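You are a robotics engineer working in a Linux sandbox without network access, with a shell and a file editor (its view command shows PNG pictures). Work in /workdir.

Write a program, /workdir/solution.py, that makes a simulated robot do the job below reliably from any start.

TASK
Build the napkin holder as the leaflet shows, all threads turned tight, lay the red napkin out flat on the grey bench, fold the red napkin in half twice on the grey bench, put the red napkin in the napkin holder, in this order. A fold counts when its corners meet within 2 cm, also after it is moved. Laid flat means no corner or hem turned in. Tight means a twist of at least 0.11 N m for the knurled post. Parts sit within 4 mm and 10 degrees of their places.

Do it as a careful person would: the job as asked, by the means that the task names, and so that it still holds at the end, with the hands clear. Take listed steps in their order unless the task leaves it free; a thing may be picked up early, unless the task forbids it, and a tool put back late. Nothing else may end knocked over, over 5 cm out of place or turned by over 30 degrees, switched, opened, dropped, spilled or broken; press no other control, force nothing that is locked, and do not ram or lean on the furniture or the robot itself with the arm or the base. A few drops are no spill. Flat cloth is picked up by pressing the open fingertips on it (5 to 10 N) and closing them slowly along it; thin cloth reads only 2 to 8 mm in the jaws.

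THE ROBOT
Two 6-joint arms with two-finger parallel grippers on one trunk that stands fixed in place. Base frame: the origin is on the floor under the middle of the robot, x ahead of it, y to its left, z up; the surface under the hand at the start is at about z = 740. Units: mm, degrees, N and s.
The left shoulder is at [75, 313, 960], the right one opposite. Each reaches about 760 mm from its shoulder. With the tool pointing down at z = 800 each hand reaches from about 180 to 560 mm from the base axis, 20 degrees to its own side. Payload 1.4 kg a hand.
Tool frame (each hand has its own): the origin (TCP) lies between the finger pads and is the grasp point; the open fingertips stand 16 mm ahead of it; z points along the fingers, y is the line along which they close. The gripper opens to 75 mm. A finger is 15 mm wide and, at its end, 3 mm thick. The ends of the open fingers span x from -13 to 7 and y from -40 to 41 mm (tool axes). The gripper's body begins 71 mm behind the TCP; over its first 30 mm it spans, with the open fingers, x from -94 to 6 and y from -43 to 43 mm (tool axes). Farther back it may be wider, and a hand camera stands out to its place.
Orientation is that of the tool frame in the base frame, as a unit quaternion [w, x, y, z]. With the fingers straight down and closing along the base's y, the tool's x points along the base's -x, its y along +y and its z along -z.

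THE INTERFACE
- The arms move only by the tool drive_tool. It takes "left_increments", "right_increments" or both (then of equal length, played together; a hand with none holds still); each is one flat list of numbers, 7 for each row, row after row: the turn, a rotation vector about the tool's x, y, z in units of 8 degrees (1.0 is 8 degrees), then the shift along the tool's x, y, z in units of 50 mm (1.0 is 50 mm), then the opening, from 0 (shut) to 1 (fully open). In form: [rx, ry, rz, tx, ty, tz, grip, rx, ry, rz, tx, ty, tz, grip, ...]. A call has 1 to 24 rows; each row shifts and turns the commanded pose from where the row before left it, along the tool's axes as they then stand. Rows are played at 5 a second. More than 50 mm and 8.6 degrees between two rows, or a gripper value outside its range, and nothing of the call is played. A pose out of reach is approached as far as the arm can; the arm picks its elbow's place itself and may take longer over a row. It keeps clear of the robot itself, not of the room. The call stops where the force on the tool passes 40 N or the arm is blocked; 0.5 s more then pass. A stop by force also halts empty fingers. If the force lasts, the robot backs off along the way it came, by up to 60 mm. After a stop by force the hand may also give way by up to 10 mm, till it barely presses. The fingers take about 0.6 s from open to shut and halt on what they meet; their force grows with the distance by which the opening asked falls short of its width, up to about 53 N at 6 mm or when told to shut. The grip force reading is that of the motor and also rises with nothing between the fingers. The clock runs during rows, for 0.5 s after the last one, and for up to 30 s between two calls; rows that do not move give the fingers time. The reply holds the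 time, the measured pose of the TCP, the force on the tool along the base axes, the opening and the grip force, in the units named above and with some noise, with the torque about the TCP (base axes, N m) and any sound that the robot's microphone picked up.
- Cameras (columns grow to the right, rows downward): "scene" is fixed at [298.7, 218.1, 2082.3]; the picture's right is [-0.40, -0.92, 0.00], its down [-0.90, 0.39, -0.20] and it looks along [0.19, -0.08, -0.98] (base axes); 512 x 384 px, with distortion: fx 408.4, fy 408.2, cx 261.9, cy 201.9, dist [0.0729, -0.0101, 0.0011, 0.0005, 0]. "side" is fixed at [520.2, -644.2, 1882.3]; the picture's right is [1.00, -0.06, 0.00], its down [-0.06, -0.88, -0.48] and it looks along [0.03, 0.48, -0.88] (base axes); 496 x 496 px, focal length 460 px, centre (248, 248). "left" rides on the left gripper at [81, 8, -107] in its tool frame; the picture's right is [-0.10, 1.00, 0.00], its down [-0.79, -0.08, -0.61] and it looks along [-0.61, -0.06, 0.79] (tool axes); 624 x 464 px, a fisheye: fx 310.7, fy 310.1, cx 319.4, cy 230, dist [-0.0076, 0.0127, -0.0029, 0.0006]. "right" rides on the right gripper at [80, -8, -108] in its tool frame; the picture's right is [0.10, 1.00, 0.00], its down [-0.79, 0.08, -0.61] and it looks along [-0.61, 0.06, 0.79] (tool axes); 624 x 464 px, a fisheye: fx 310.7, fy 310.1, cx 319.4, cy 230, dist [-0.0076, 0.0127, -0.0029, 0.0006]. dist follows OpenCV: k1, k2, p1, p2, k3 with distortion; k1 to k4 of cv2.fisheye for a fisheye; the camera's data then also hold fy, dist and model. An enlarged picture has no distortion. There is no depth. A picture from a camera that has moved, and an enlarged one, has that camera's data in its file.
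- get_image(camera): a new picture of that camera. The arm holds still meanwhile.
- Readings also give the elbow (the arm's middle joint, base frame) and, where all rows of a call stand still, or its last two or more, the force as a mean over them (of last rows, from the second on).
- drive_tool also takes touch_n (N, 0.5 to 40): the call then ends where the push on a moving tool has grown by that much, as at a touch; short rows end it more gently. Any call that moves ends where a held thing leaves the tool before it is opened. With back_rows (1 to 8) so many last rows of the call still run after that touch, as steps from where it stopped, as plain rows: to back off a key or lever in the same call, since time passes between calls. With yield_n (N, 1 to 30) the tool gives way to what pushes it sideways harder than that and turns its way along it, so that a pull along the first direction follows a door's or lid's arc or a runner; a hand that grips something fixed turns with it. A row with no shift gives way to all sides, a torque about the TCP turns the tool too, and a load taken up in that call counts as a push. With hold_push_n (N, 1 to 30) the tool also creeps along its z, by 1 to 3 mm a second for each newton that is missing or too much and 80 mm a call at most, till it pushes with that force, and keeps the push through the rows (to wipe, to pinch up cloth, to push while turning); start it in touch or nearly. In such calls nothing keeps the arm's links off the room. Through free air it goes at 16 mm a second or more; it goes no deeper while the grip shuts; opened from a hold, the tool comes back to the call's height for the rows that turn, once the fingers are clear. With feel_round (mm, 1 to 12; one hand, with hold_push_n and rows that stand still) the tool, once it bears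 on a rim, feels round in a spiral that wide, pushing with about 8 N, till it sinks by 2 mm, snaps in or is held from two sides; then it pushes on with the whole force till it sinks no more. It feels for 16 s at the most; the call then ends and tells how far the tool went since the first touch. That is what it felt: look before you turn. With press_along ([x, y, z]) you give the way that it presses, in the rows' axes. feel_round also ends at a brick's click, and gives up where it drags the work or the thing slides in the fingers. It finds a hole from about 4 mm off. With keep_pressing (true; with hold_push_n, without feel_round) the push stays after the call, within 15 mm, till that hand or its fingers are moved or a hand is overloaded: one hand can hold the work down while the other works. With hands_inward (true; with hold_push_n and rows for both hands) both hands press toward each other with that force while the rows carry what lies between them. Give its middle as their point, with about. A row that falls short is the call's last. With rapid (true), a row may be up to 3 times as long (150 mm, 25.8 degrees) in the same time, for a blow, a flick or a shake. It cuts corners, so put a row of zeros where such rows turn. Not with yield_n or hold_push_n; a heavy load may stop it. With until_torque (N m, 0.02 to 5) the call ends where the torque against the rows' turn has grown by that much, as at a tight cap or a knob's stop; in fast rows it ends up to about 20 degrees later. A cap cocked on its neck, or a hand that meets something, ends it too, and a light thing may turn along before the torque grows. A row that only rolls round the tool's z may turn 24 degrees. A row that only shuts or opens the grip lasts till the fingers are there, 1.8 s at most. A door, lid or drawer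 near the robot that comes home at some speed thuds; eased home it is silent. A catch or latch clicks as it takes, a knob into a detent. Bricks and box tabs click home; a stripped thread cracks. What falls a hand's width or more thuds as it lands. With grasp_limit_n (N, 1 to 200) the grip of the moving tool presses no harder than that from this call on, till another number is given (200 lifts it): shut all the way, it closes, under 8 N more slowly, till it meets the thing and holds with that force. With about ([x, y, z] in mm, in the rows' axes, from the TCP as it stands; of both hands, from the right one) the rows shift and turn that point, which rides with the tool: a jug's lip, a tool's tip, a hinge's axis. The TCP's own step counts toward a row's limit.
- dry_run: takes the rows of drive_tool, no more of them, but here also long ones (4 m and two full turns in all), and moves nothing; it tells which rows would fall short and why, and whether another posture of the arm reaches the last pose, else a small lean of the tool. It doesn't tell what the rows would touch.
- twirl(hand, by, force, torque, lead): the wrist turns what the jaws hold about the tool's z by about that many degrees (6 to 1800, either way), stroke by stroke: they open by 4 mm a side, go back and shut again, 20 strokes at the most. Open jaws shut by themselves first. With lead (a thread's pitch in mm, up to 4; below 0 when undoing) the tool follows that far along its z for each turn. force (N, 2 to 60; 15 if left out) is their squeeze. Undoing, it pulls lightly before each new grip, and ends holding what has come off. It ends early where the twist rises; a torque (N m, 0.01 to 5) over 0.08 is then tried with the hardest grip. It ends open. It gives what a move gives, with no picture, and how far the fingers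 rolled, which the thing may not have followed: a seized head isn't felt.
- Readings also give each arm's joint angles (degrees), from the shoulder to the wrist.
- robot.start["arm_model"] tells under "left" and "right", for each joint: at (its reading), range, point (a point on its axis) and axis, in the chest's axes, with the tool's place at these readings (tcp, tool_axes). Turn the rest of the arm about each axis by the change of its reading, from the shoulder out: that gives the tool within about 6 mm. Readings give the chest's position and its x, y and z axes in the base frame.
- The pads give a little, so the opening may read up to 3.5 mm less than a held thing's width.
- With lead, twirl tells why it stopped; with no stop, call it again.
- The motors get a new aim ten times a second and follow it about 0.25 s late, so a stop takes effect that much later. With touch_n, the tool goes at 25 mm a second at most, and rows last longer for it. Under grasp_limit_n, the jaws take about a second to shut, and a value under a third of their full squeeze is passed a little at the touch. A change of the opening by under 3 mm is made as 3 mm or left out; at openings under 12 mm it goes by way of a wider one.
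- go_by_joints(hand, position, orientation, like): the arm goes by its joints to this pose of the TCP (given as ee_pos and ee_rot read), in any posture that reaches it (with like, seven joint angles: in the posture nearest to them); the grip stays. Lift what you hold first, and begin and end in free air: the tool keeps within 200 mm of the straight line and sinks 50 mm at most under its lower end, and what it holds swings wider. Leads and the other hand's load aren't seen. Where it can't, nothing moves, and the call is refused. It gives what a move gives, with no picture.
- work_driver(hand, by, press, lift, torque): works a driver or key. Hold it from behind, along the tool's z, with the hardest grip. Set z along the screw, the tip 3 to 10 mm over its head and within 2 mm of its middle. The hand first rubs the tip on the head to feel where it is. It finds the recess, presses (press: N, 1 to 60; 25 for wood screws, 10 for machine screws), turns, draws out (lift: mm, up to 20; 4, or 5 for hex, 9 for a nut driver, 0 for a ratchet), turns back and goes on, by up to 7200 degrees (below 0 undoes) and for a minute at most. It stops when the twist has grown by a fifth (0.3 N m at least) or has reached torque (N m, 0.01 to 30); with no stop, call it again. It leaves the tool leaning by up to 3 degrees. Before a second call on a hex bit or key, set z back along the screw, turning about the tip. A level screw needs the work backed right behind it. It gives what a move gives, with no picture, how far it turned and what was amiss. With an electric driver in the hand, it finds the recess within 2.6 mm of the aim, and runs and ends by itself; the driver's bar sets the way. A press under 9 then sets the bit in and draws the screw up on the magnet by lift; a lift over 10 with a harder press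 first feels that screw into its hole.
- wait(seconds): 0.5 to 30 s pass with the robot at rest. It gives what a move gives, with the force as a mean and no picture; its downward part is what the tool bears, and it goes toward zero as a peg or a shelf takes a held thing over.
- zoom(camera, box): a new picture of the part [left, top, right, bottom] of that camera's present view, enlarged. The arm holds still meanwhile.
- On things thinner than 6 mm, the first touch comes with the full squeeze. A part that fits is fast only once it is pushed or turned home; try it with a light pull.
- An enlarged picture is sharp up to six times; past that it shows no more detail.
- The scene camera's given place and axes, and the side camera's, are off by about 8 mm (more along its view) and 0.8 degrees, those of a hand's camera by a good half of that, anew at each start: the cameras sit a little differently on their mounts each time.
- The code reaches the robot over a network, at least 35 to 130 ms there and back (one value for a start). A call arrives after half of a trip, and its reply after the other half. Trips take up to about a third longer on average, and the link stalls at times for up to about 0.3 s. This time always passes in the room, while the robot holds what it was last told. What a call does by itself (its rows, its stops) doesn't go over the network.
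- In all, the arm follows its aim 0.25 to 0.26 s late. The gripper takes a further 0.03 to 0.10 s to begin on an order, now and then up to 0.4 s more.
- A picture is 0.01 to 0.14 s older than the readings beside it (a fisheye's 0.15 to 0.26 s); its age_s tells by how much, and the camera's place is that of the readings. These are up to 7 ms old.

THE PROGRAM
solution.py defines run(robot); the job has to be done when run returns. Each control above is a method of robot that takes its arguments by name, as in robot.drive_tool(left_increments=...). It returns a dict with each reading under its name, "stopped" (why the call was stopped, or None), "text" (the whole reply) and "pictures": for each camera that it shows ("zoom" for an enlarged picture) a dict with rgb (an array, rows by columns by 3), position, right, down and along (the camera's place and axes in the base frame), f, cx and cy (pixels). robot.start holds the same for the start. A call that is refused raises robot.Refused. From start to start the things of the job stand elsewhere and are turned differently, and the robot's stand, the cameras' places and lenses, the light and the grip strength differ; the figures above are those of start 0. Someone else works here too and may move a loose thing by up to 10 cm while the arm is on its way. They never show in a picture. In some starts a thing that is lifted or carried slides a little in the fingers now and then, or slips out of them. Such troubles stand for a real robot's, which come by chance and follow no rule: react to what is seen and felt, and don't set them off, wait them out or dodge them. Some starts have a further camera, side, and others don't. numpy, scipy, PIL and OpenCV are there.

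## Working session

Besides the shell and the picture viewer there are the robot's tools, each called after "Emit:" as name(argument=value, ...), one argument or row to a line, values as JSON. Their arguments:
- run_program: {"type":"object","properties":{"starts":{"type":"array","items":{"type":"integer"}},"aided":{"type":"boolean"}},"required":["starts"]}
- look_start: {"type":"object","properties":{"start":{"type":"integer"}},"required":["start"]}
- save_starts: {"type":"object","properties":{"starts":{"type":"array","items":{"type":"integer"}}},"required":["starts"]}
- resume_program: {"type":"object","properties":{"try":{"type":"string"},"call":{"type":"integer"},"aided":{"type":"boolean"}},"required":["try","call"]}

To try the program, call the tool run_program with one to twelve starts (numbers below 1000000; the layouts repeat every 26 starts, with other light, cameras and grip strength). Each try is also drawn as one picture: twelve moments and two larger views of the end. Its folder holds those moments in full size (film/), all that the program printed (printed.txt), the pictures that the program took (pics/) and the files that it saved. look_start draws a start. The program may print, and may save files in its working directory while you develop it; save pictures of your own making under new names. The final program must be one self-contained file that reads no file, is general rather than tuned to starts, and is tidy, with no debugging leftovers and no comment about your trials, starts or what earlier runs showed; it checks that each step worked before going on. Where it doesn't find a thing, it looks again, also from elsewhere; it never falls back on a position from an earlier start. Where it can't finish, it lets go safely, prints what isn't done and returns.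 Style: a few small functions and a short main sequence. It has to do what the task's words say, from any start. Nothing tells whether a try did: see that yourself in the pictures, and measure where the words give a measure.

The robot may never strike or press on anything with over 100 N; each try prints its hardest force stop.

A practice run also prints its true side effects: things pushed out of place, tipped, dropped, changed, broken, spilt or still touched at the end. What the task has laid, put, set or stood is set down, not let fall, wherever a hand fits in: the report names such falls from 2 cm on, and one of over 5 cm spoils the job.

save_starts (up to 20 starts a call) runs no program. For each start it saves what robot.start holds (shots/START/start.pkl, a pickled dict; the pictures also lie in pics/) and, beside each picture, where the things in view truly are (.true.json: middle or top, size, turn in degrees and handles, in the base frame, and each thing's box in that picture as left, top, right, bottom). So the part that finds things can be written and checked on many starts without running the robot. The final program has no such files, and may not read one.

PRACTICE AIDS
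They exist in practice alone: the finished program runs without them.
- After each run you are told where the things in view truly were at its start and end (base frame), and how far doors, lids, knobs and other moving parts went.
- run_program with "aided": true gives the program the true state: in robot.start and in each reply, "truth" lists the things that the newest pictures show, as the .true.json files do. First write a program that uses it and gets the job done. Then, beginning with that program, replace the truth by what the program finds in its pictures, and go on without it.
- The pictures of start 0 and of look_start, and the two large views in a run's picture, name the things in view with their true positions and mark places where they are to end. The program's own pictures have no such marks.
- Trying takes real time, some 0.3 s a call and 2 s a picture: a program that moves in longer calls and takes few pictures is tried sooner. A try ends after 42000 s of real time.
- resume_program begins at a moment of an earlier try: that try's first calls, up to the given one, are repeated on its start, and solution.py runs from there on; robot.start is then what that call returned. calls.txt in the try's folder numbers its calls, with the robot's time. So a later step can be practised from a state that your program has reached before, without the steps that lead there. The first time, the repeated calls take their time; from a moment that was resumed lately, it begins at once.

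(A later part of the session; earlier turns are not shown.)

```bash
cd /workdir && ./st.sh 167 | cut -c1-900; cat tests/hooks.py tests/full0.py
```

```text
00:53
52: drag BUILT16 1:23 r 2:39 r 3:56 r 4:67 r 5:72 i* 6:72 i* 7:72 H 8:97 FLAT42/115 9:97 F 10:(6,7) b1,1,2 w 12:(21,29) b15,20,29 [the corners of the first fol] 14:(21,29) u 15:80 r 16:75 H 17:99 FLAT59/80 18:99 F 19:(1,14) b0,1,-0 w 21:(12,20) b10,8,7 T 23:(11,19) b11,7,5 F 24:<20> e19 STOW 25:<37> e38 R [the hands cannot reach the n] 26:<37> e38 R [the hands cannot reach the n] 27:<37> e38 R [the hands cannot reach the n] 28:<37> e38 R [the hands cannot reach the n] 29:<37> e38 R [the hands cannot reach the n] 30:<37> r* 31:(34,36) r 32:35 r 33:81 r 34:81 H 35:99 s 36:100 s 37:99 s 38:98 s 39:99 H 40:99 s 41:99 s 42:97 s 43:97 s 44:98 r 45:82 r 46:70 H 47:98 s 48:100 s 49:98 s 50:99 s 51:96 H 52:97 s 53:99 s 54:98 s 55:98 s 56:98 r 57:82 r 58:68 i* 59:68 H 60:97 s 61:99 s 62:99 s 63:99 s 64:99 H 65:97 s 66:97 s 67:98 s 68:97 s 69:97 s 70:98 H 71:98 s 72:99 s 73:98 s 74:98 s 75:98 H 76:
53: drag [a rail does not snap in] [a rail does not snap in] [a rail does not snap in] BUILT25 1:28 r 2:32 r 3:24 r 4:42 r 5:31 r 6:39 r 7:39 r 8:72 H 9:96 s 10:98 FLAT61/80 11:98 F 12:(1,6) b-2,-0,-1 w 14:(1,7) b-2,6,0 T 16:(2,8) b-1,3,0 F 17:<37> e64 [the corners of the second fo] 18:<37> u 19:43 r 20:78 H 21:99 FLAT85/115 22:99 F 23:(2,5) b0,-0,-0 w 25:(7,12) b8,9,5 T 27:(7,12) b8,5,5 F 28:<15> e25 R [a pinch did not take] 29:<13> e19 drag STOW [a pinch did not take] 30:<12> e19 STOW [a pinch did not take] 31:<13> e19 STOW [a pinch did not take] 32:<13> e19 STOW [a pinch did not take] 33:<12> drag 34:<12> r 35:19 r 36:19 r 37:37 r 38:56 r 39:65 r 40:73 r 41:72 H 42:98 FLAT121/80 43:98 F 44:(5,12) b-1,0,-1 w 46:(9,14) b4,5,-0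 T 48:(9,13) b5,4,-1 F 49:<30> e30 R 50:<19> e21 R 51:<17> e15 STOW 52:<27> e28 R [the hands cannot reach the n] 53:<27> e27 R [the hands cannot reach the n] 54:<2
56: drag [a post is not where it was] [a post is nowhere to be seen] [a post is nowhere to be seen] [a post is nowhere to be seen] [a post is nowhere to be seen] [a post is nowhere to be seen] [a post is nowhere to be seen] [a post is nowhere to be seen] [a post is nowhere to be seen] [a post is nowhere to be seen] [a post is nowhere to be seen] [a post is nowhere to be seen] END | 25min
57: drag BUILT16 1:26 r 2:76 H 3:98 FLAT25/80 4:98 F 5:(5,5) b1,1,-1 w 7:(5,8) b5,5,1 T 9:(5,7) b6,5,2 F 10:<10> e11 drag STOW 11:<41> e17 DONE43 END | 43min
58: drag BUILT18 1:24 r 2:74 H 3:85 s 4:91 s 5:99 FLAT27/115 6:99 F 7:(2,5) b0,0,-0 w 9:(9,10) b7,10,8 T 11:(7,11) b6,10,8 F 12:<12> e16 drag STOW 13:<10> e18 DONE45 END | 45min
59: drag BUILT17 1:26 r 2:61 H 3:92 i* 4:92 s 5:96 FLAT26/80 6:96 F 7:(5,7) b-0,1,-2 w 9:(9,9) b6,8,3 T 11:(8,8) b6,9,2 F 12:<16> e13 STOW 13:<17> e14 DONE43 END | 43min
61: drag BUILT20 1:30 r 2:67 r 3:74 H 4:97 s 5:96 FLAT32/80 6:96 F 7:(4,6) b1,2,-1 w 9:(5,11) b9,12,11 T 11:(5,11) b9,12,10 F 12:<18> e11 drag STOW 13:<23> e34 R [the hands cannot reach the n] 14:<23> e34 R [the hands cannot reach the n] 15:<23> e34 R [the hands cannot reach the n] 16:<23> e34 R [the hands cannot reach the n] 17:<23> e34 R [the hands cannot reach the n] 18:<23> r* 19:16 drag 20:16 r 21:15 r 22:14 r 23:(35,43) r 24:26 r 25:54 H 26:94 s 27:96 FLAT81/115 28:96 F 29:(2,4) b-1,1,1 w 31:(11,15) b9,10,12 T 33:(11,15) b8,10,12 F 34:<21> e17 STOW 35:<34> e36 R [the hands cannot reach the n] 36:<34> e36 R [the hands cannot reach the n] 37:<34> e36 R [the hands cannot reach the n] 38:<34> e36 R [the hands cannot reach the n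] 39:<34> e36 R [the hands cannot reach the n] 40:<34> r* 41:28 r 42:31 r 43:58 r [a pinch did not take] 44:57 r 45:46 r 46:47 r 47:52 r 48:67 r 49:73 H 50:88 s 
65: drag [the left hand missed a post] [the left hand missed a post] [the left hand missed a post] [the left hand missed a post] [the left hand missed a post] [the left hand missed a post] [the left hand missed a post] [the left hand missed a post] [the left hand missed a post] [the left hand missed a post] [the left hand missed a post] END | 15min
66: drag [a rail has shifted in the ri] [a name plate does not go int] [a name plate slipped out of ] [no hand can get at a name pl] [a name plate is nowhere to b] [no hand can get at a name pl] [no hand can get at a name pl] [a name plate is not where it] [no hand can get at a name pl] [no hand can get at a name pl] [a name plate is not where it] [no hand can get at a name pl] END | 37min
68: drag BUILT15 1:32 r 2:31 r 3:51 r 4:66 H 5:98 FLAT30/115 6:98 F 7:(1,2) b0,1,0 w 9:(5,6) b6,6,5 T 11:(6,7) b5,4,6 F [the hands cannot reach the n] 12:(6,7) b5,3,6 F [the hands cannot reach the n] 13:(6,7) b5,4,6 F [the hands cannot reach the n] 14:(6,7) b5,3,6 F [the hands cannot reach the n] 15:(6,7) b5,3,6 F [the hands cannot reach the n] 16:(6,7) r 17:43 r 18:67 r 19:71 H 20:97 FLAT54/80 21:97 F 22:(4,4) b0,0,1 w 24:(10,20) b3,6,15 T 26:(10,19) b5,4,14 F [the hands cannot reach the n] 27:(10,19) b4,4,14 F [the hands cannot reach the n] 28:(10,19) b4,4,14 F [the hands cannot reach the n] 29:(10,19) b4,4,14 F [the hands cannot reach the n] 30:(10,19) b4,4,14 F [the hands cannot reach the n] 31:(10,19) r 32:55 r 33:76 H 34:97 FLAT69/115 35:97 F 36:(4,4) b-1,-0,0 w 38:(7,9) b8,8,3 T 40:(7,9) b5,2,2 F [the hands cannot reach the n] 41:(7,9) b5,3,3 F [the hands cannot reach the n]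 42:(7
71: [no hand can get at a post] [the left hand missed a post] [no hand can get at a post] BUILT18 1:26 r 2:80 H 3:97 FLAT25/80 4:97 F 5:(5,6) b1,-1,-0 w 7:(8,14) b12,10,3 T 9:(7,13) b12,10,3 F [a pinch did not take] 10:(4,11) b2,4,1 [the corners of the first fol] 11:(4,11) r 12:39 r 13:24 r 14:26 r 15:22 r 16:21 r 17:31 r 18:26 r 19:32 r 20:26 r 21:26 r 22:22 r 23:67 r 24:78 H 25:91 s 26:95 s 27:99 FLAT105/115 28:99 F 29:(2,4) b0,1,-1 w 31:(12,16) b10,10,8 T 33:(12,16) b10,8,7 F 34:<16> e11 STOW 35:<22> e19 DONE116 END | 116min
77: drag BUILT16 1:26 r 2:50 r 3:64 H 4:74 i* 5:74 s 6:68 r 7:75 i* 8:75 H 9:98 FLAT41/80 10:98 F 11:(3,7) b-0,-0,-1 w 13:(3,7) b0,1,-1 w 15:(15,18) b14,18,8 T 17:(14,16) b11,17,7 F 18:<14> e16 drag STOW 19:<15> e11 DONE57 END | 57min
CAP = 8700
def tcs(room):
    t = things(room.rig, 'red napkin'); return np.array(t[0]['own_corners']) + room.off if t else np.zeros((4, 3))
def pair_gaps(tc): return sorted(round(float(norm(tc[a] - tc[b]))) for a, b in itertools.combinations(range(4), 2))
def state(room, frame):
    tc = tcs(room); p = carry(inv(frame), tc)
    return f'{pair_gaps(tc)[1]:3d} {pair_gaps(tc)[-1]:3d} x' + ' '.join('%4.0f' % v for v in p[:, 0]) + ' y' + ' '.join('%4.0f' % v for v in p[:, 1]) + ' z' + ' '.join('%3.0f' % v for v in p[:, 2])
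def _wrap():
    g = globals(); o = dict(g)
    def find_napkin(room):
        c = o['find_napkin'](room); z = c.view = room.rig.last_zoom; count[0] += 1; c.name = f'n{count[0]:02d}'
        z.truth = things(room.rig, 'red napkin'); z.grey = room.grey; z.off = room.off; z.level = c.level; z.holder = room.holder; keep(z, c.name)
        c.open = z.truth[0]['lies_open'] if z.truth else -1; c.tc = tcs(room); cur['c'] = c
        if 'move' in cur: print('ST laid', state(room, cur['move'].start if isinstance(cur['move'], Tweak) else getattr(cur['move'], 'end', cur['move'].stops[-1])))
        if story and story[-1][0].isdigit(): return c
        checkpoint(room, c.name); clock(room, f'{c.name} open {c.open} share {c.share:.2f} size {c.rectangle()[1].round()}')
        gp = pair_gaps(c.tc)
        tell(f'{count[0]}:' + (f'{c.share * 100:.0f}%' if not z.truth else f'<{gp[-1]}>' if gp[-1] < 60 else f'({gp[0]},{gp[1]})' if gp[1] < 45 else f'{c.open * 100:.0f}'))
        return c
    def persist(room, what, step, recover, most=10):
        def guarded(f):
            def call():
                hot(room.rig.robot)
                try: return f()
                except Failed as e: tell(f'[{str(e)[:28]}]'); raise
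                except Exception as e:
                    print(_tb.format_exc()); tell(f'BUG {e!r}'[:60])
                    raise Mishap('bug')
            return call
        return o['persist'](room, what, guarded(step), guarded(recover), most)
    def build_holder(room):
        o['build_holder'](room); checkpoint(room, 'built'); clock(room, 'built'); tell(f'BUILT{(_tm.time() - cur["t0"]) / 60:.0f}')
    def drag_holder(room, *a):
        tell('drag'); return o['drag_holder'](room, *a)
    def spread(room, folds):
        c = o['spread'](room, folds); cur['rounds'] = cur.get('rounds', start_no()) + 1; LAB['aside'] = (80, 115)[cur['rounds'] % 2]
        tell(f'FLAT{(_tm.time() - cur["t0"]) / 60:.0f}/{LAB["aside"]}'); return c
    def stow(room, folds):
        o['stow'](room, folds); tell(f'DONE{(_tm.time() - cur["t0"]) / 60:.0f}')
    first, gap = Folds.check_first, Folds.gap
    def note(f, c):
        c.view.ways = f.inward, f.opened; c.view.own = [c.margin(w) - f.brim(c, w) for w in (f.opened, square_to(f.opened), -f.opened, -square_to(f.opened))]; keep(c.view, c.name)
    def check_first(f, c):
        note(f, c); tell('b' + ','.join('%.0f' % f.brim(c, f.opened, a) for a in (150, 0, -150))); first(f, c)
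    def gapped(f, c):
        note(f, c); g = gap(f, c); tell(f'e{g:.0f}'); return g
    Folds.check_first, Folds.gap = check_first, gapped
    def player(play):
        def wrapped(d, cloth):
            kind = ('STOW' if d.end[2, 3] > 748 else 'R') if isinstance(d, Scoop) else {HEM_PULL[0][0]: 'H', ROUGH_PULL[0][0]: 'u' if any(p[1].opening == 36 for p in d.grips.values()) else 'r', FOLD_PULL[0][0]: 'F'}[d.pull[0][0]] if hasattr(d, 'pull') else 'w' if isinstance(d, Tweak) else 'i' if isinstance(d, Iron) else 's' if d.widest > d.span else 'T'
            tell(kind + '*' * (len(d.grips) == 1)); cur['move'] = d; print('ST from', state(d.room, d.start), round(d.cost) if d.grips else None, at(d.start).round(), at(d.stops[-1]).round())
            cloth.view.marks = [(p[1].place - 19 * p[1].closing, p[1].place + 19 * p[1].closing) for p in d.grips.values()]; keep(cloth.view, cloth.name)
            return play(d, cloth)
        return wrapped
    Drape.play, Slide.play, Tweak.play, Iron.play = player(Drape.play), player(Slide.play), player(Tweak.play), player(Iron.play)
    g.update(find_napkin=find_napkin, persist=persist, build_holder=build_holder, drag_holder=drag_holder, spread=spread, stow=stow)
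_wrap()
def snap(room, name, cams):
    for cam in cams:
        try: v = room.rig.picture(cam) if cam == 'side' else getattr(room.rig, cam).picture()
        except Exception: continue
        cv2.imwrite(f'{cur["c"].name}_{name}_{cam}.jpg', v.rgb[..., ::-1])
def watch_hang(d):
    if d.pull[0][0][1] < 300:
        d.room.rig.robot.get_image(camera='scene'); print('ST hang', state(d.room, d.end @ shift(d.pull[0][0][0], 0, d.pull[0][0][1])), 'stretch', round(d.width - d.span, 1)); snap(d.room, 'hang', ['left'])
def watch_pinch(rig, name):
    d = cur['move']
    if name != 'before' and isinstance(d, Tweak):
        rig.robot.get_image(camera='scene'); print('ST', name[:4], state(d.room, d.start))
    if isinstance(d, (Tweak, Scoop)) or any(g[1].brim for g in d.grips.values()): snap(d.room, name, [h.name for h in d.grips][:1 + (name == 'shut')])
class Stop(BaseException): pass
_hot = [_tm.time()]; story = []; count = [0]; cur = {}
def hot(robot):
    stops = open('/workdir/stop').read().split() if _os.path.exists('/workdir/stop') else []
    if str(start_no()) in stops or 'all' in stops or _tm.time() - robot.t0 > CAP: raise Stop()
    if _os.path.exists('/workdir/hot.py') and _os.path.getmtime('/workdir/hot.py') != _hot[0]:
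        _hot[0] = _os.path.getmtime('/workdir/hot.py'); exec(compile(open('/workdir/hot.py').read(), 'hot.py', 'exec'), globals()); print('[hot]'); return True
_zoom = Rig.zoom
def _zoom2(s, *a, **k):
    s.last_zoom = _zoom(s, *a, **k); return s.last_zoom
Rig.zoom = _zoom2
def tell(s):
    story.append(s); print('STORY', s); open('story.txt', 'w').write(' '.join(story) + f' | {(_tm.time() - cur["t0"]) / 60:.0f}min\n')
_survey = survey
def survey(room):
    _survey(room); robot = room.rig.robot; cur['room'] = room
    d = [(at(p) - t['centre'])[:2] for n, p in (('napkin holder', room.holder), ('rail board', room.board)) for t in robot.truth if t['name'] == n and 'centre' in t]
    room.off = np.r_[np.mean(d, 0), 0] if d else np.zeros(3); checkpoint(room, 'surveyed'); clock(room, 'surveyed')
_run = run
@guard
def run(robot):
    cur['t0'] = robot.t0
    try: hot(robot); _run(robot)
    except Stop: tell('STOPPED')
    finally: tell('END'); say(open('story.txt').read())
```

```bash
cd /workdir && for s in 52 53 57 58 59 61 71 77; do echo "== $s"; awk '/STORY STOW|STORY R$/{p=1} p&&/ST |floors|scooped|down|checkpoint|STORY (STOW|R)/{print substr($0,1,170)} /checkpoint/{p=0}' runs/167_start$s/log.txt | grep -v None | awk 'BEGIN{b=""} {print}' | head -48 | grep -v "^STORY R$" | cut -c1-150; done 2>&1 | head -150
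```

```text
== 52
STORY STOW
ST from  14  20 x 180  183  197  197 y  79   80   82   81 z -1  13   0  -1 25 [314. 111. 742.] [ 362. -286.  828.]
   floors [(array([0.2, 0.4, 5.6]), array([-10.,   6.,  16.])), (array([-0.6,  0.2,  5. ]), array([-2., -2., 11.]))]
ST hang  20  60 x  -5   44   33   15 y  73   47   73   78 z-176 -153 -172 -175 stretch 0.0
   down [2.1, 2.3]
[checkpoint put the napkin in the holder: call 1084]
[checkpoint put the napkin in the holder: call 1089]
[checkpoint put the napkin in the holder: call 1097]
[checkpoint put the napkin in the holder: call 1105]
[checkpoint put the napkin in the holder: call 1113]
ST laid  15  37 x 195  196  216  209 y-235 -264 -238 -239 z 11  34  21  11
[checkpoint n30: call 1129]
== 53
ST from   9  15 x 189  190  187  179 y  76   76   90   86 z  2  -1  -1  -1 9 [361.  81. 742.] [293.  60. 816.]
   floors [(array([-4. ,  0.7, -0. ]), array([-5.,  1., 11.])), (array([-0.1, -2.5,  3.2]), array([-3., -1., 11.]))]
   scooped stopped in row 5 (right hand): the force on the tool passed  [2.0, 0.0] [(array([3.3, 1.4, 2. ]), array([-0.,  0.,  4.])), (array([ 4.1, -5
[checkpoint put the napkin in the holder: call 1591]
STORY STOW
ST from  10  13 x 188  189  189  181 y  76   75   88   82 z  2   0  -1  -1 23 [368.  78. 742.] [ 398. -210.  828.]
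   floors [(array([-1.9,  0.6, -0.1]), array([0., 1., 8.])), (array([-0.6, -1. ,  2.7]), array([-2., -1., 10.]))]
   scooped stopped in row 5 (right hand): the force on the tool passed  [2.3, 0.0] [(array([ 6.1, -2.3,  0.9]), array([-1.,  1.,  8.])), (array([ 5.6,
[checkpoint put the napkin in the holder: call 1648]
STORY STOW
ST from   9  12 x 187  190  188  180 y  77   75   88   83 z  2   0  -1  -1 23 [377.  74. 742.] [ 398. -210.  828.]
   floors [(array([-0.7,  0.8,  0.1]), array([-2.,  0., 10.])), (array([-0. , -1.3,  3. ]), array([1., 2., 8.]))]
   scooped stopped in row 6 (left hand): the force on the tool passed i [2.0, 0.0] [(array([9.2, 0.8, 3.3]), array([-0., -1.,  6.])), (array([ 8.4, -0
[checkpoint put the napkin in the holder: call 1673]
STORY STOW
ST from   9  13 x 187  189  189  180 y  76   74   87   82 z  2   0  -1  -1 23 [385.  75. 742.] [ 398. -210.  828.]
   floors [(array([-3.1,  0.8, -0.2]), array([-1.,  1.,  5.])), (array([-1.5, -2.2,  2.5]), array([-2., -2., 10.]))]
   scooped stopped in row 3 (left hand): the force on the tool passed i [0.0, 0.0] [(array([-2. ,  6.7, -0.8]), array([ 0., -0.,  3.])), (array([ 5.6,
[checkpoint put the napkin in the holder: call 1697]
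STORY STOW
ST from   9  13 x 187  189  189  181 y  76   75   88   83 z  2   0  -1  -1 23 [386.  76. 742.] [ 398. -210.  828.]
   floors [(array([-3.1, -0.8, -0.1]), array([-2.,  2., 10.])), (array([ 0.1, -0.7,  2.7]), array([-4., -3.,  8.]))]
   scooped stopped in row 4 (left hand): the force on the tool passed i [0.0, 0.0] [(array([ 2.5,  1.6, -0.2]), array([0., 0., 4.])), (array([ 2.3, -1
ST laid   9  12 x 154  157  155  148 y 381  380  392  387 z-10 -12 -13 -13
[checkpoint n33: call 1730]
ST from  14  30 x 188  191  187  171 y  91   78   73   96 z -1  -1  11   0 9 [308.  90. 742.] [293.  80. 816.]
   floors [(array([-3. ,  1.4,  0.5]), array([-6.,  0.,  5.])), (array([-2. , -1.3,  3.1]), array([-3., -3.,  9.]))]
ST hang  27  59 x -20    9   35  -22 y  92   92   98   85 z-182 -178 -172 -178 stretch 0.0
   down [2.3, 1.6]
[checkpoint put the napkin in the holder: call 2161]
ST from  11  19 x 181  186  186  173 y  95   87   83   89 z -1  -1  11  -1 9 [313.  78. 742.] [293.  80. 816.]
   floors [(array([-1.7,  1.2,  0. ]), array([-5.,  2., 12.])), (array([ 0.6, -1.2,  3.2]), array([-3., -2., 10.]))]
   scooped stopped in row 4 (left hand): the force on the tool passed i [2.3, 2.3] [(array([8.2, 1.3, 1.3]), array([-1.,  0.,  5.])), (array([ 4. , -4
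ST hang  17  48 x  -5   27   42   -6 y  87   86   81   78 z-178 -175 -169 -174 stretch 0.0
   down [2.3, 2.3]
[checkpoint put the napkin in the holder: call 2191]
STORY STOW
ST from  11  17 x 185  187  186  175 y  93   86   82   87 z -1  -1  11  -1 23 [313.  81. 742.] [ 341. -303.  828.]
   floors [(array([-2.3,  1.4,  0.8]), array([-3.,  1.,  6.])), (array([0.4, 0.7, 3.3]), array([-2., -1.,  9.]))]
ST hang  22  67 x -17   22   43  -23 y  77   79   75   72 z-175 -170 -167 -172 stretch 0.0
   down [2.3, 2.3]
[checkpoint put the napkin in the holder: call 2221]
[checkpoint put the napkin in the holder: call 2226]
== 57
STORY STOW
ST from   5  10 x 187  188  184  178 y  90   85   88   89 z -1   1   3  -1 22 [313. 111. 742.] [ 384. -235.  828.]
   floors [(array([0.5, 0.7, 4.9]), array([-7.,  3., 18.])), (array([-0.8, -2.4,  5.4]), array([-7., -6., 12.]))]
   scooped stopped in row 5 (left hand): the force on the tool passed i [3.0, 2.6] [(array([-1.9,  3.5,  0.9]), array([0., 0., 4.])), (array([11.2, -0
ST hang  14  39 x   6   25   36   -0 y  68   70   72   66 z-187 -179 -170 -183 stretch 0.0
   down [2.6, 2.2]
[checkpoint put the napkin in the holder: call 832]
== 58
STORY STOW
ST from   3  12 x 193  191  181  190 y -85  -86  -86  -84 z  2   0  -1   3 27 [304. -19. 742.] [ 324. -312.  828.]
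   floors [(array([-1.2,  0.7,  2.1]), array([-6.,  5., 10.])), (array([-2.6, -1.7, -1.1]), array([-2., -2.,  8.]))]
   scooped stopped in row 4 (left hand): the force on the tool passed i [2.3, 2.1] [(array([-2.6,  3.3,  2. ]), array([ 2., -1.,  0.])), (array([5.8, 
ST hang   9  20 x  11    2   -1   15 y -59  -65  -58  -52 z-194 -196 -193 -189 stretch 0.0
   down [2.1, 2.1]
[checkpoint put the napkin in the holder: call 843]
== 59
STORY STOW
ST from   9  16 x 185  190  187  176 y  89   88   85   91 z -1  -1  10  -1 26 [313.  85. 742.] [ 270. -295.  828.]
   floors [(array([-1.1,  1.1,  0.8]), array([-2.,  3., 11.])), (array([-1.5, -0.8,  1.2]), array([-1., -1.,  6.]))]
   scooped stopped in row 3 (left hand): the force on the tool passed i [2.0, 2.4] [(array([ 7.3, -0.6,  4. ]), array([-0.,  1.,  5.])), (array([-0.4,
ST hang  20  57 x -10   30   45  -10 y  88   94   82   88 z-176 -170 -165 -172 stretch 0.0
   down [2.0, 2.2]
[checkpoint put the napkin in the holder: call 783]
== 61
STORY STOW
ST from   4  18 x 189  175  187  192 y -84  -88  -87  -82 z  2  -1   0   0 31 [361.   6. 742.] [ 350. -266.  828.]
   floors [(array([-0.5, -0.3,  4. ]), array([-3.,  2., 12.])), (array([-0.5, -0.1,  0. ]), array([-1., -0.,  8.]))]
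   scooped stopped in row 3 (left hand): the force on the tool passed i [2.2, 2.5] [(array([3.2, 0.4, 1.2]), array([-0., -0.,  4.])), (array([4. , 1.7
ST hang  10  42 x  31   -6   -4   26 y -53  -69  -74  -62 z-171 -182 -183 -170 stretch 0.0
   down [2.2, 2.4]
[checkpoint put the napkin in the holder: call 931]
[checkpoint put the napkin in the holder: call 936]
[checkpoint put the napkin in the holder: call 951]
[checkpoint put the napkin in the holder: call 966]
[checkpoint put the napkin in the holder: call 981]
ST laid   8  23 x 211  197  205  214 y-432 -446 -448 -432 z 21  11  13  17
[checkpoint n18: call 1011]
STORY STOW
ST from   9  21 x 173  183  193  190 y -75  -71  -80  -76 z -1   3   4   0 28 [354.   3. 742.] [ 259. -383.  828.]
   floors [(array([-0.9, -0.6,  4.2]), array([-1.,  2.,  9.])), (array([-3. , -0.5, -1.5]), array([-2., -0.,  7.]))]
   scooped stopped in row 5 (left hand): the force on the tool passed i [2.4, 2.2] [(array([ 1.1, -1.2,  6.5]), array([-0.,  0.,  2.])), (array([ 3.4,
ST hang  15  23 x   2   11   12    4 y -87  -68  -76  -83 z-154 -158 -171 -170 stretch 0.0
   down [2.2, 2.2]
[checkpoint put the napkin in the holder: call 1459]
[checkpoint put the napkin in the holder: call 1464]
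[checkpoint put the napkin in the holder: call 1479]
[checkpoint put the napkin in the holder: call 1494]
[checkpoint put the napkin in the holder: call 1502]
ST laid  12  34 x  97  115  128  125 y-470 -454 -455 -452 z 17  17  15  11
[checkpoint n40: call 1518]
== 71
STORY STOW
ST from   8  16 x 189  191  191  176 y  83   84   87   86 z  8   0  -1  -1 23 [305. 106. 742.] [ 299. -267.  828.]
   floors [(array([-1.1,  0.5, -0.5]), array([-2., -0., 12.])), (array([-0.4,  0.1,  0.8]), array([0., 1., 7.]))]
   scooped stopped in row 4 (left hand): the force on the tool passed i [2.0, 2.3] [(array([13.6, -2.9,  6.3]), array([-1.,  0.,  4.])), (array([ 3.6,
ST hang  19  56 x  57   43   13    2 y  85   77   91   88 z-166 -175 -183 -175 stretch 0.0
   down [2.0, 2.3]
[checkpoint put the napkin in the holder: call 1526]
== 77
STORY STOW
ST from  11  14 x 191  191  186  179 y  88   84   76   84 z -1   0   6  -1 26 [323. 111. 742.] [ 347. -189.  828.]
   floors [(array([-1. ,  1.5,  1.3]), array([-2.,  1., 12.])), (array([-2.3, -1.5,  3.9]), array([-4., -3., 12.]))]
   scooped stopped in row 3 (right hand): the force on the tool passed  [1.9, 2.2] [(array([ 7.5, -1. ,  7.9]), array([ 0., -0.,  5.])), (array([10. ,
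ST hang  16  55 x  -6   33   44   -6 y  89   88   83   82 z-180 -169 -158 -172 stretch 0.0
   down [1.9, 2.2]
[checkpoint put the napkin in the holder: call 940]
```

```bash
cd /workdir/dev && cat pick.py; ../py pick.py 167 4 420 52/n24 52/n25 53/n51 53/n52 57/n10 57/n11 61/n12 61/n13 61/n34 61/n35 71/n34 71/n35
```

```text
# pick.py RUN cols size start/name[:label] ...  -> a.png (name@ = plan view)
import sys,os
from vc import *
run,cols,size=sys.argv[1],int(sys.argv[2]),int(sys.argv[3])
tiles=[]
for it in sys.argv[4:]:
    it,_,lab=it.partition(':'); s,n=it.split('/'); r=f'{run}_start{s}'; tile=np.zeros((size,size,3),np.uint8)
    if os.path.exists(f'/workdir/runs/{r}/{n.rstrip("@")}.png'):
        if n.endswith('@'):
            c=cl(r,n[:-1]); im=drawcloth(c,c.tc,1,28); n+=' %.2f'%c.open
        else: im=np.array(Image.open(f'/workdir/runs/{r}/{n}.png').convert('RGB'))
        k=size/max(*im.shape[:2],430*('@' in n)); im=cv2.resize(im,None,fx=k,fy=k,interpolation=cv2.INTER_AREA)[:size,:size]; tile[:im.shape[0],:im.shape[1]]=im
        cv2.putText(tile,f'{s} {n} {lab}',(2,size-5),0,.45,(255,255,0),1)
    tiles.append(tile)
while len(tiles)%cols: tiles.append(np.zeros((size,size,3),np.uint8))
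save('/workdir/a.png',np.vstack([np.hstack(tiles[i:i+cols]) for i in range(0,len(tiles),cols)]))
```

View /workdir/a.png

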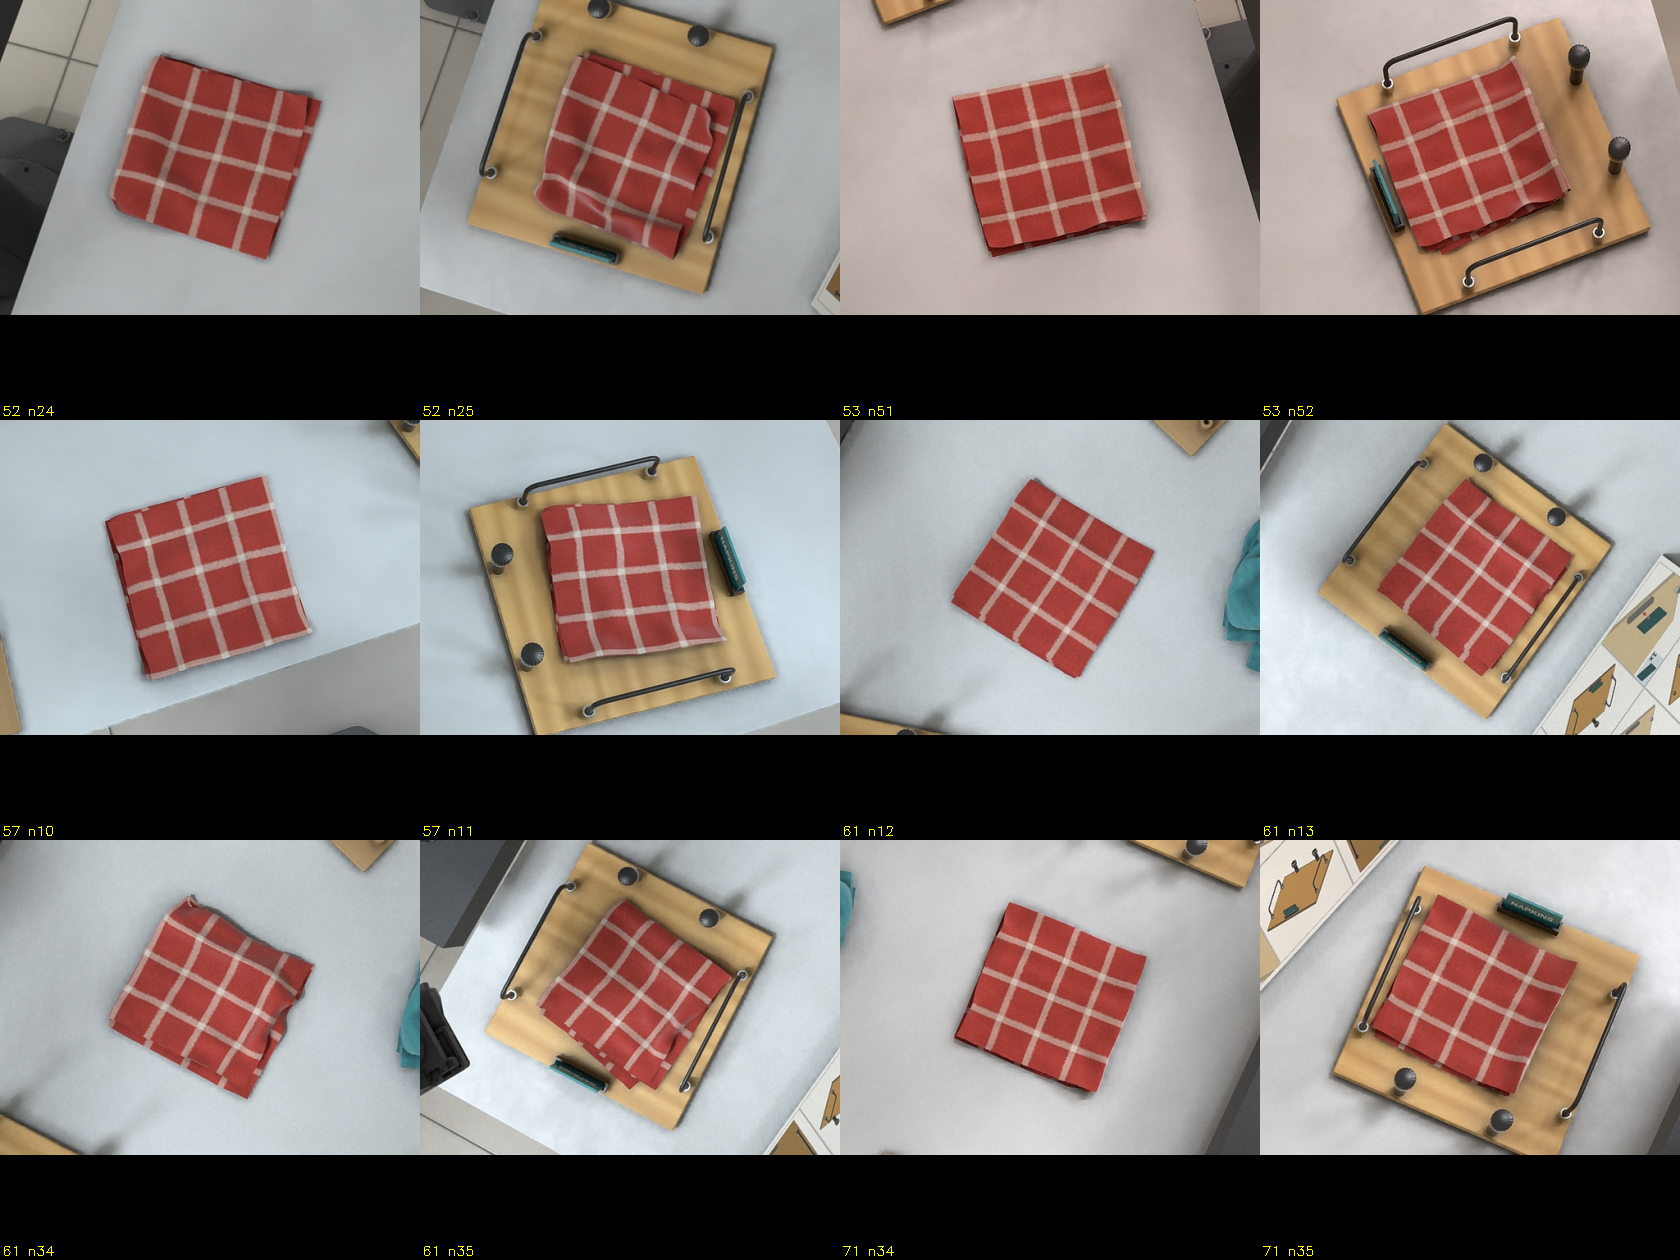

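```bash
cd /workdir/dev && cat util.py | head -80; cat vc.py | head -40; cat fake.py; cat stowchk.py; cat jp.py
```

```text
import json,pickle,sys
sys.path.insert(0,'/workdir/dev')
from lib import *
from PIL import Image
from mont import mont
np.set_printoptions(precision=2,suppress=True,linewidth=170)
def loadpic(path):
    d=json.load(open(path.replace('.png','.json'))); d['rgb']=np.array(Image.open(path).convert('RGB')); return View(d)
def calls(run):
    f=open(f'/workdir/runs/{run}/calls.pkl','rb'); out=[]
    while True:
        try: out.append(pickle.load(f))
        except EOFError: return out
def save(p,rgb): Image.fromarray(rgb).save(p)
def shot(i): return pickle.load(open(f'/workdir/shots/{i}/start.pkl','rb'))
def truth(i): return json.load(open(f'/workdir/shots/{i}/pics/000_scene.true.json'))['things']
def readpose(r,h):
    w,x,y,z=r[h+'_ee_rot']; return pose(r[h+'_ee_pos'],Rotation.from_quat([x,y,z,w]).as_matrix())
def draw(sights,scale=1,crop=False):
    v=sights[0].view; im=cv2.resize(v.rgb,None,fx=scale,fy=scale,interpolation=cv2.INTER_CUBIC); U=[]
    for s in sights:
        p=s.contour(4.0)[0]; U.append(v.pixels(p))
        for u in v.pixels(p): cv2.circle(im,tuple(int(a*16) for a in (u+.5)*scale-.5),12,(255,0,255),-1,cv2.LINE_AA,4)
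        if hasattr(s,'rays'):
            ok=np.abs(s.misses())<2.5*s.noise
            for u,o in zip(v.pixels(s.rays),ok): cv2.circle(im,tuple(int(a*16) for a in (u+.5)*scale-.5),12,(0,255,0) if o else (255,0,0),-1,cv2.LINE_AA,4)
    if crop and len(np.concatenate(U)):
        U=np.concatenate(U)*scale; a=np.maximum(U.min(0)-25,0).astype(int); b=(U.max(0)+25).astype(int); im=im[a[1]:b[1],a[0]:b[0]]
    return im
def handviews(run):
    """(hand, view, last reading) for each hand picture"""
    out=[];last=None
    for n,a,r in calls(run):
        if 'left_ee_pos' in r: last=r
        if n=='get_image' and a['camera'] in('left','right'): out.append((a['camera'],View(r['pictures'][a['camera']]),last))
    return out
def sildist(solids,T,rays):
    d=[(rays@s.placed(T).outline()[2].T).max(1) for s in solids if s.look]
    return np.min(d,0)
def refine_shape(P,sigma,groups,iters=3):
    """groups: list of (unknowns,[(sight,shapefn)]); joint GN with Schur complement"""
    P0=P.copy();P=P.copy()
    for it in range(iters):
        A=np.diag(1/sigma**2);b=(P-P0)/sigma**2;keep=[];allr=[]
        for us,ss in groups:
            def f(P): return np.concatenate([sildist(fn(P),s.relation(),s.rays)*s.view.focal[0]/s.noise for s,fn in ss])
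            r=f(P);allr.append(r);w=1/(1+(r/2)**2)**2
            Jp=np.array([(f(P+0.02*e)-r)/0.02 for e in np.eye(len(P))]);Ju=[]
            for u in us:
                for k in range(6):
                    u.step[k]+=.005;Ju.append((f(P)-r)/.005);u.step[k]-=.005
            Ju=np.array(Ju);st=np.concatenate([u.step for u in us])
            C=np.linalg.inv((Ju*w)@Ju.T+np.eye(len(st)));B=(Jp*w)@Ju.T;g=(Ju*w)@r+st
            A+=(Jp*w)@Jp.T-B@C@B.T;b+=(Jp*w)@r-B@C@g;keep.append((us,C,B,g))
        dP=-np.linalg.solve(A,b);P+=dP
        for us,C,B,g in keep:
            for u,d in zip(us,(-C@(g+B.T@dP)).reshape(-1,6)): u.step+=d
        print('med',np.median(np.abs(np.concatenate(allr))),P)
    return P
def kept(run,name):
    v=object.__new__(View); v.__dict__=pickle.load(open(f'/workdir/runs/{run}/{name}.pk','rb')); v.tones={}; return v
def loadck(run,n):
    import lib
    class U(pickle.Unpickler):
        def persistent_load(s,i): return None if i=='robot' else getattr(lib,i[2:])
    return U(open(f'/workdir/runs/{run}/ck_{n}.pkl','rb')).load()[:2]
def drawcloth(c,extra=(),scale=1.0,pad=40):
    im=c.plan.rgb.copy(); P=lambda p: tuple(int(round(v)) for v in c.plan.cells(p)[::-1])
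    for p in c.outline[::3]: im[P(p)[::-1]]=(255,255,0)
    for t in c.tips():
        p,d,a=t[:3]; cv2.line(im,P(p),P(p+20*d),(0,0,255),1); cv2.putText(im,'%d'%a,P(p-18*d),0,.4,(0,0,0),1)
    for i,p in enumerate(extra): cv2.circle(im,P(p),4,(0,255,0),1); cv2.putText(im,str(i),P(p),0,.45,(0,255,255),1)
    u=c.plan.cells(c.outline); a=np.maximum(u.min(0)-pad,0).astype(int); b=(u.max(0)+pad).astype(int)
    return cv2.resize(im[a[0]:b[0],a[1]:b[1]],None,fx=scale,fy=scale,interpolation=cv2.INTER_CUBIC)
def ck(run,n):
    room=loadck(run,n)[0]
    for p in room.parts: p.kind={'post':POST,'rail':RAIL}.get(p.kind.name,PLATE)
    return room
import os
from util import *
def cl(run,name):
    v=kept(run,name); low,high=v.on_level(box((0,v.size[0]-1),(0,v.size[1]-1),(0,))[:,:2],742).min(0)[:2],v.on_level(box((0,v.size[0]-1),(0,v.size[1]-1),(0,))[:,:2],742).max(0)[:2]
    c=Cloth(Plan(v,getattr(v,"level",742),np.maximum(low,(120,-800)),np.minimum(high,(900,600)),1.0),v.grey); c.tc=(np.array(v.truth[0]['own_corners'])+v.off)[:,:2] if v.truth else []; c.open=v.truth[0]['lies_open'] if v.truth else 0
    c.marks=getattr(v,'marks',[])
    return c
def drawcloth(c,extra=(),scale=1.0,pad=40):
    im=c.plan.rgb.copy(); P=lambda p: tuple(int(round(v)) for v in c.plan.cells(p)[::-1])
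    for p in c.outline[::3]: im[P(p)[::-1]]=(255,255,0)
    for t in c.tips:
        cv2.circle(im,P(t.place),2,(0,0,255),-1)
        if t.true>0.05: cv2.putText(im,'%d'%(t.true*100),P(t.place-14*unit(t.ways.sum(0))+[4,-10]),0,.5,(0,0,160),2)
    for i,p in enumerate(extra): cv2.circle(im,P(p),4,(0,255,0),1); cv2.putText(im,str(i),P(p),0,.5,(0,255,255),1)
    for a,b in getattr(c,'marks',[]): cv2.line(im,P(a),P(b),(255,255,255),2)
    u=c.plan.cells(c.outline); a=np.maximum(u.min(0)-pad,0).astype(int); b=(u.max(0)+pad).astype(int)
    return cv2.resize(im[a[0]:b[0],a[1]:b[1]],None,fx=scale,fy=scale,interpolation=cv2.INTER_CUBIC)
# a robot that goes where it is told: smoke tests of the handling code on kept pictures
import lib, time, sys, re
from vc import *
from sync import step
class Fake:
    Refused=KeyError
    def __init__(s,room,widths=(2.5,)):
        s.room=room; s.cmd={h.name:h.command.copy() for h in room.rig.hands}; s.w={h.name:h.width for h in room.rig.hands}; s.start=shot(3); s.widths=itertools.cycle(widths); s.n=0
        for h in room.rig.hands: h.squeeze=0
    def reply(s):
        r={'stopped':None,'text':'','time':0}
        for h,T in s.cmd.items():
            x,y,z,w=Rotation.from_matrix(T[:3,:3]).as_quat(); r.update({h+'_ee_pos':at(T),h+'_ee_rot':[w,x,y,z],h+'_grip_width':s.w[h],h+'_grasp_force':50,h+'_wrist_force':[0,0,0]})
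        return r
    def drive_tool(s,**k):
        s.n+=1
        for h in s.cmd:
            rows=np.reshape(k.get(h+'_increments',[]),(-1,7)); m=3 if k.get('rapid') else 1
            assert len(rows)<=24 and all(norm(r[:3])*8<8.6*m and norm(r[3:6])<m for r in rows)
            for row in rows: s.cmd[h]=step(s.cmd[h],row); s.w[h]=row[6]*75 or (s.w[h] if s.w[h]<9 else next(s.widths))
        return s.reply()
    def wait(s,**k): return s.reply()
    def get_image(s,camera): return s.start
def setup(run,n,widths=(2.5,)):
    room=ck(run,n); room.rig.robot=Fake(room,widths)
    for p in room.parts: p.kind={'post':POST,'rail':RAIL}.get(p.kind.name,PLATE); p.balls=p.kind.balls
    lib.lies_still=lambda *a: True; lib.checkpoint=lambda *a: None; lib.relocate_boards=lambda *a: None
    return room
def feed(pics):
    it=iter(pics)
    def find(room):
        park(room,*room.rig.hands); run,name=next(it); c=cl(run,name); print('LOOK',name,c.open,round(c.share,2),round(time.process_time())); return c
    lib.find_napkin=find
def built(run): return int(re.search(r'checkpoint built: call (\d+)',open(f'/workdir/runs/{run}/log.txt').read())[1])
from fake import *
import io,contextlib
def ckn(run,name): return int(re.search(rf'checkpoint {name}: call (\d+)',open(f'/workdir/runs/{run}/log.txt').read())[1])
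for run,name in (('154_start38','n15'),('154_start47','n18'),('154_start48','n17'),('154_start43','n15')):
    room=setup(run,ckn(run,name)); c=cl(run,name); f=object.__new__(Folds); f.inward,f.opened=X[:2],Y[:2]
    for k in range(2):
        t=time.process_time(); s=stow_scoop(room,crease_pinches(c,f))
        print(run,'holder',at(room.holder)[:2].round(),round(heading(room.holder[:3,0])),'central',central(room,room.holder),s and (round(s.cost),[(h.name,round(part_gap(room,p,(0,18))),round(part_gap(room,p[-2:],(42,))),round(part_gap(room,p[-1:].repeat(2,0),(42,)))) for h,p in s.paths(0).items()],untwist(inv(room.holder)@s.end).round()),round(time.process_time()-t,1))
        if s: break
        fr,size=c.rectangle(); room.heap=[Block(fr,(*size/2,0),30)]
        try: place_holder(room,plan_drag(room,central)[1][-1])
        except Failed as e: print(e)
        room.heap=[]
# jp.py RUN cols scale crop(l,t,r,b) start/name ...
import sys,os
from PIL import Image
import numpy as np
from mont import mont
run,cols,scale,crop=sys.argv[1],int(sys.argv[2]),float(sys.argv[3]),eval(sys.argv[4])
ims=[]
for it in sys.argv[5:]:
    s,n=it.split('/'); p=f'/workdir/runs/{run}_start{s}/{n}.jpg'
    ims.append(np.array(Image.open(p).crop(crop)) if os.path.exists(p) else np.zeros((8,8,3),np.uint8))
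if os.path.exists('/workdir/a.png'): os.remove('/workdir/a.png')
mont(ims,'/workdir/a.png',cols,scale,sys.argv[5:])
```

```bash
cd /workdir/dev && ../py jp.py 167 3 0.9 "(0,0,624,464)" 52/n24_hang_left 53/n51_hang_left 57/n10_hang_left 58/n12_hang_left 59/n12_hang_left 61/n12_hang_left 61/n34_hang_left 71/n34_hang_left 77/n18_hang_left
```

```text
(no output)
```

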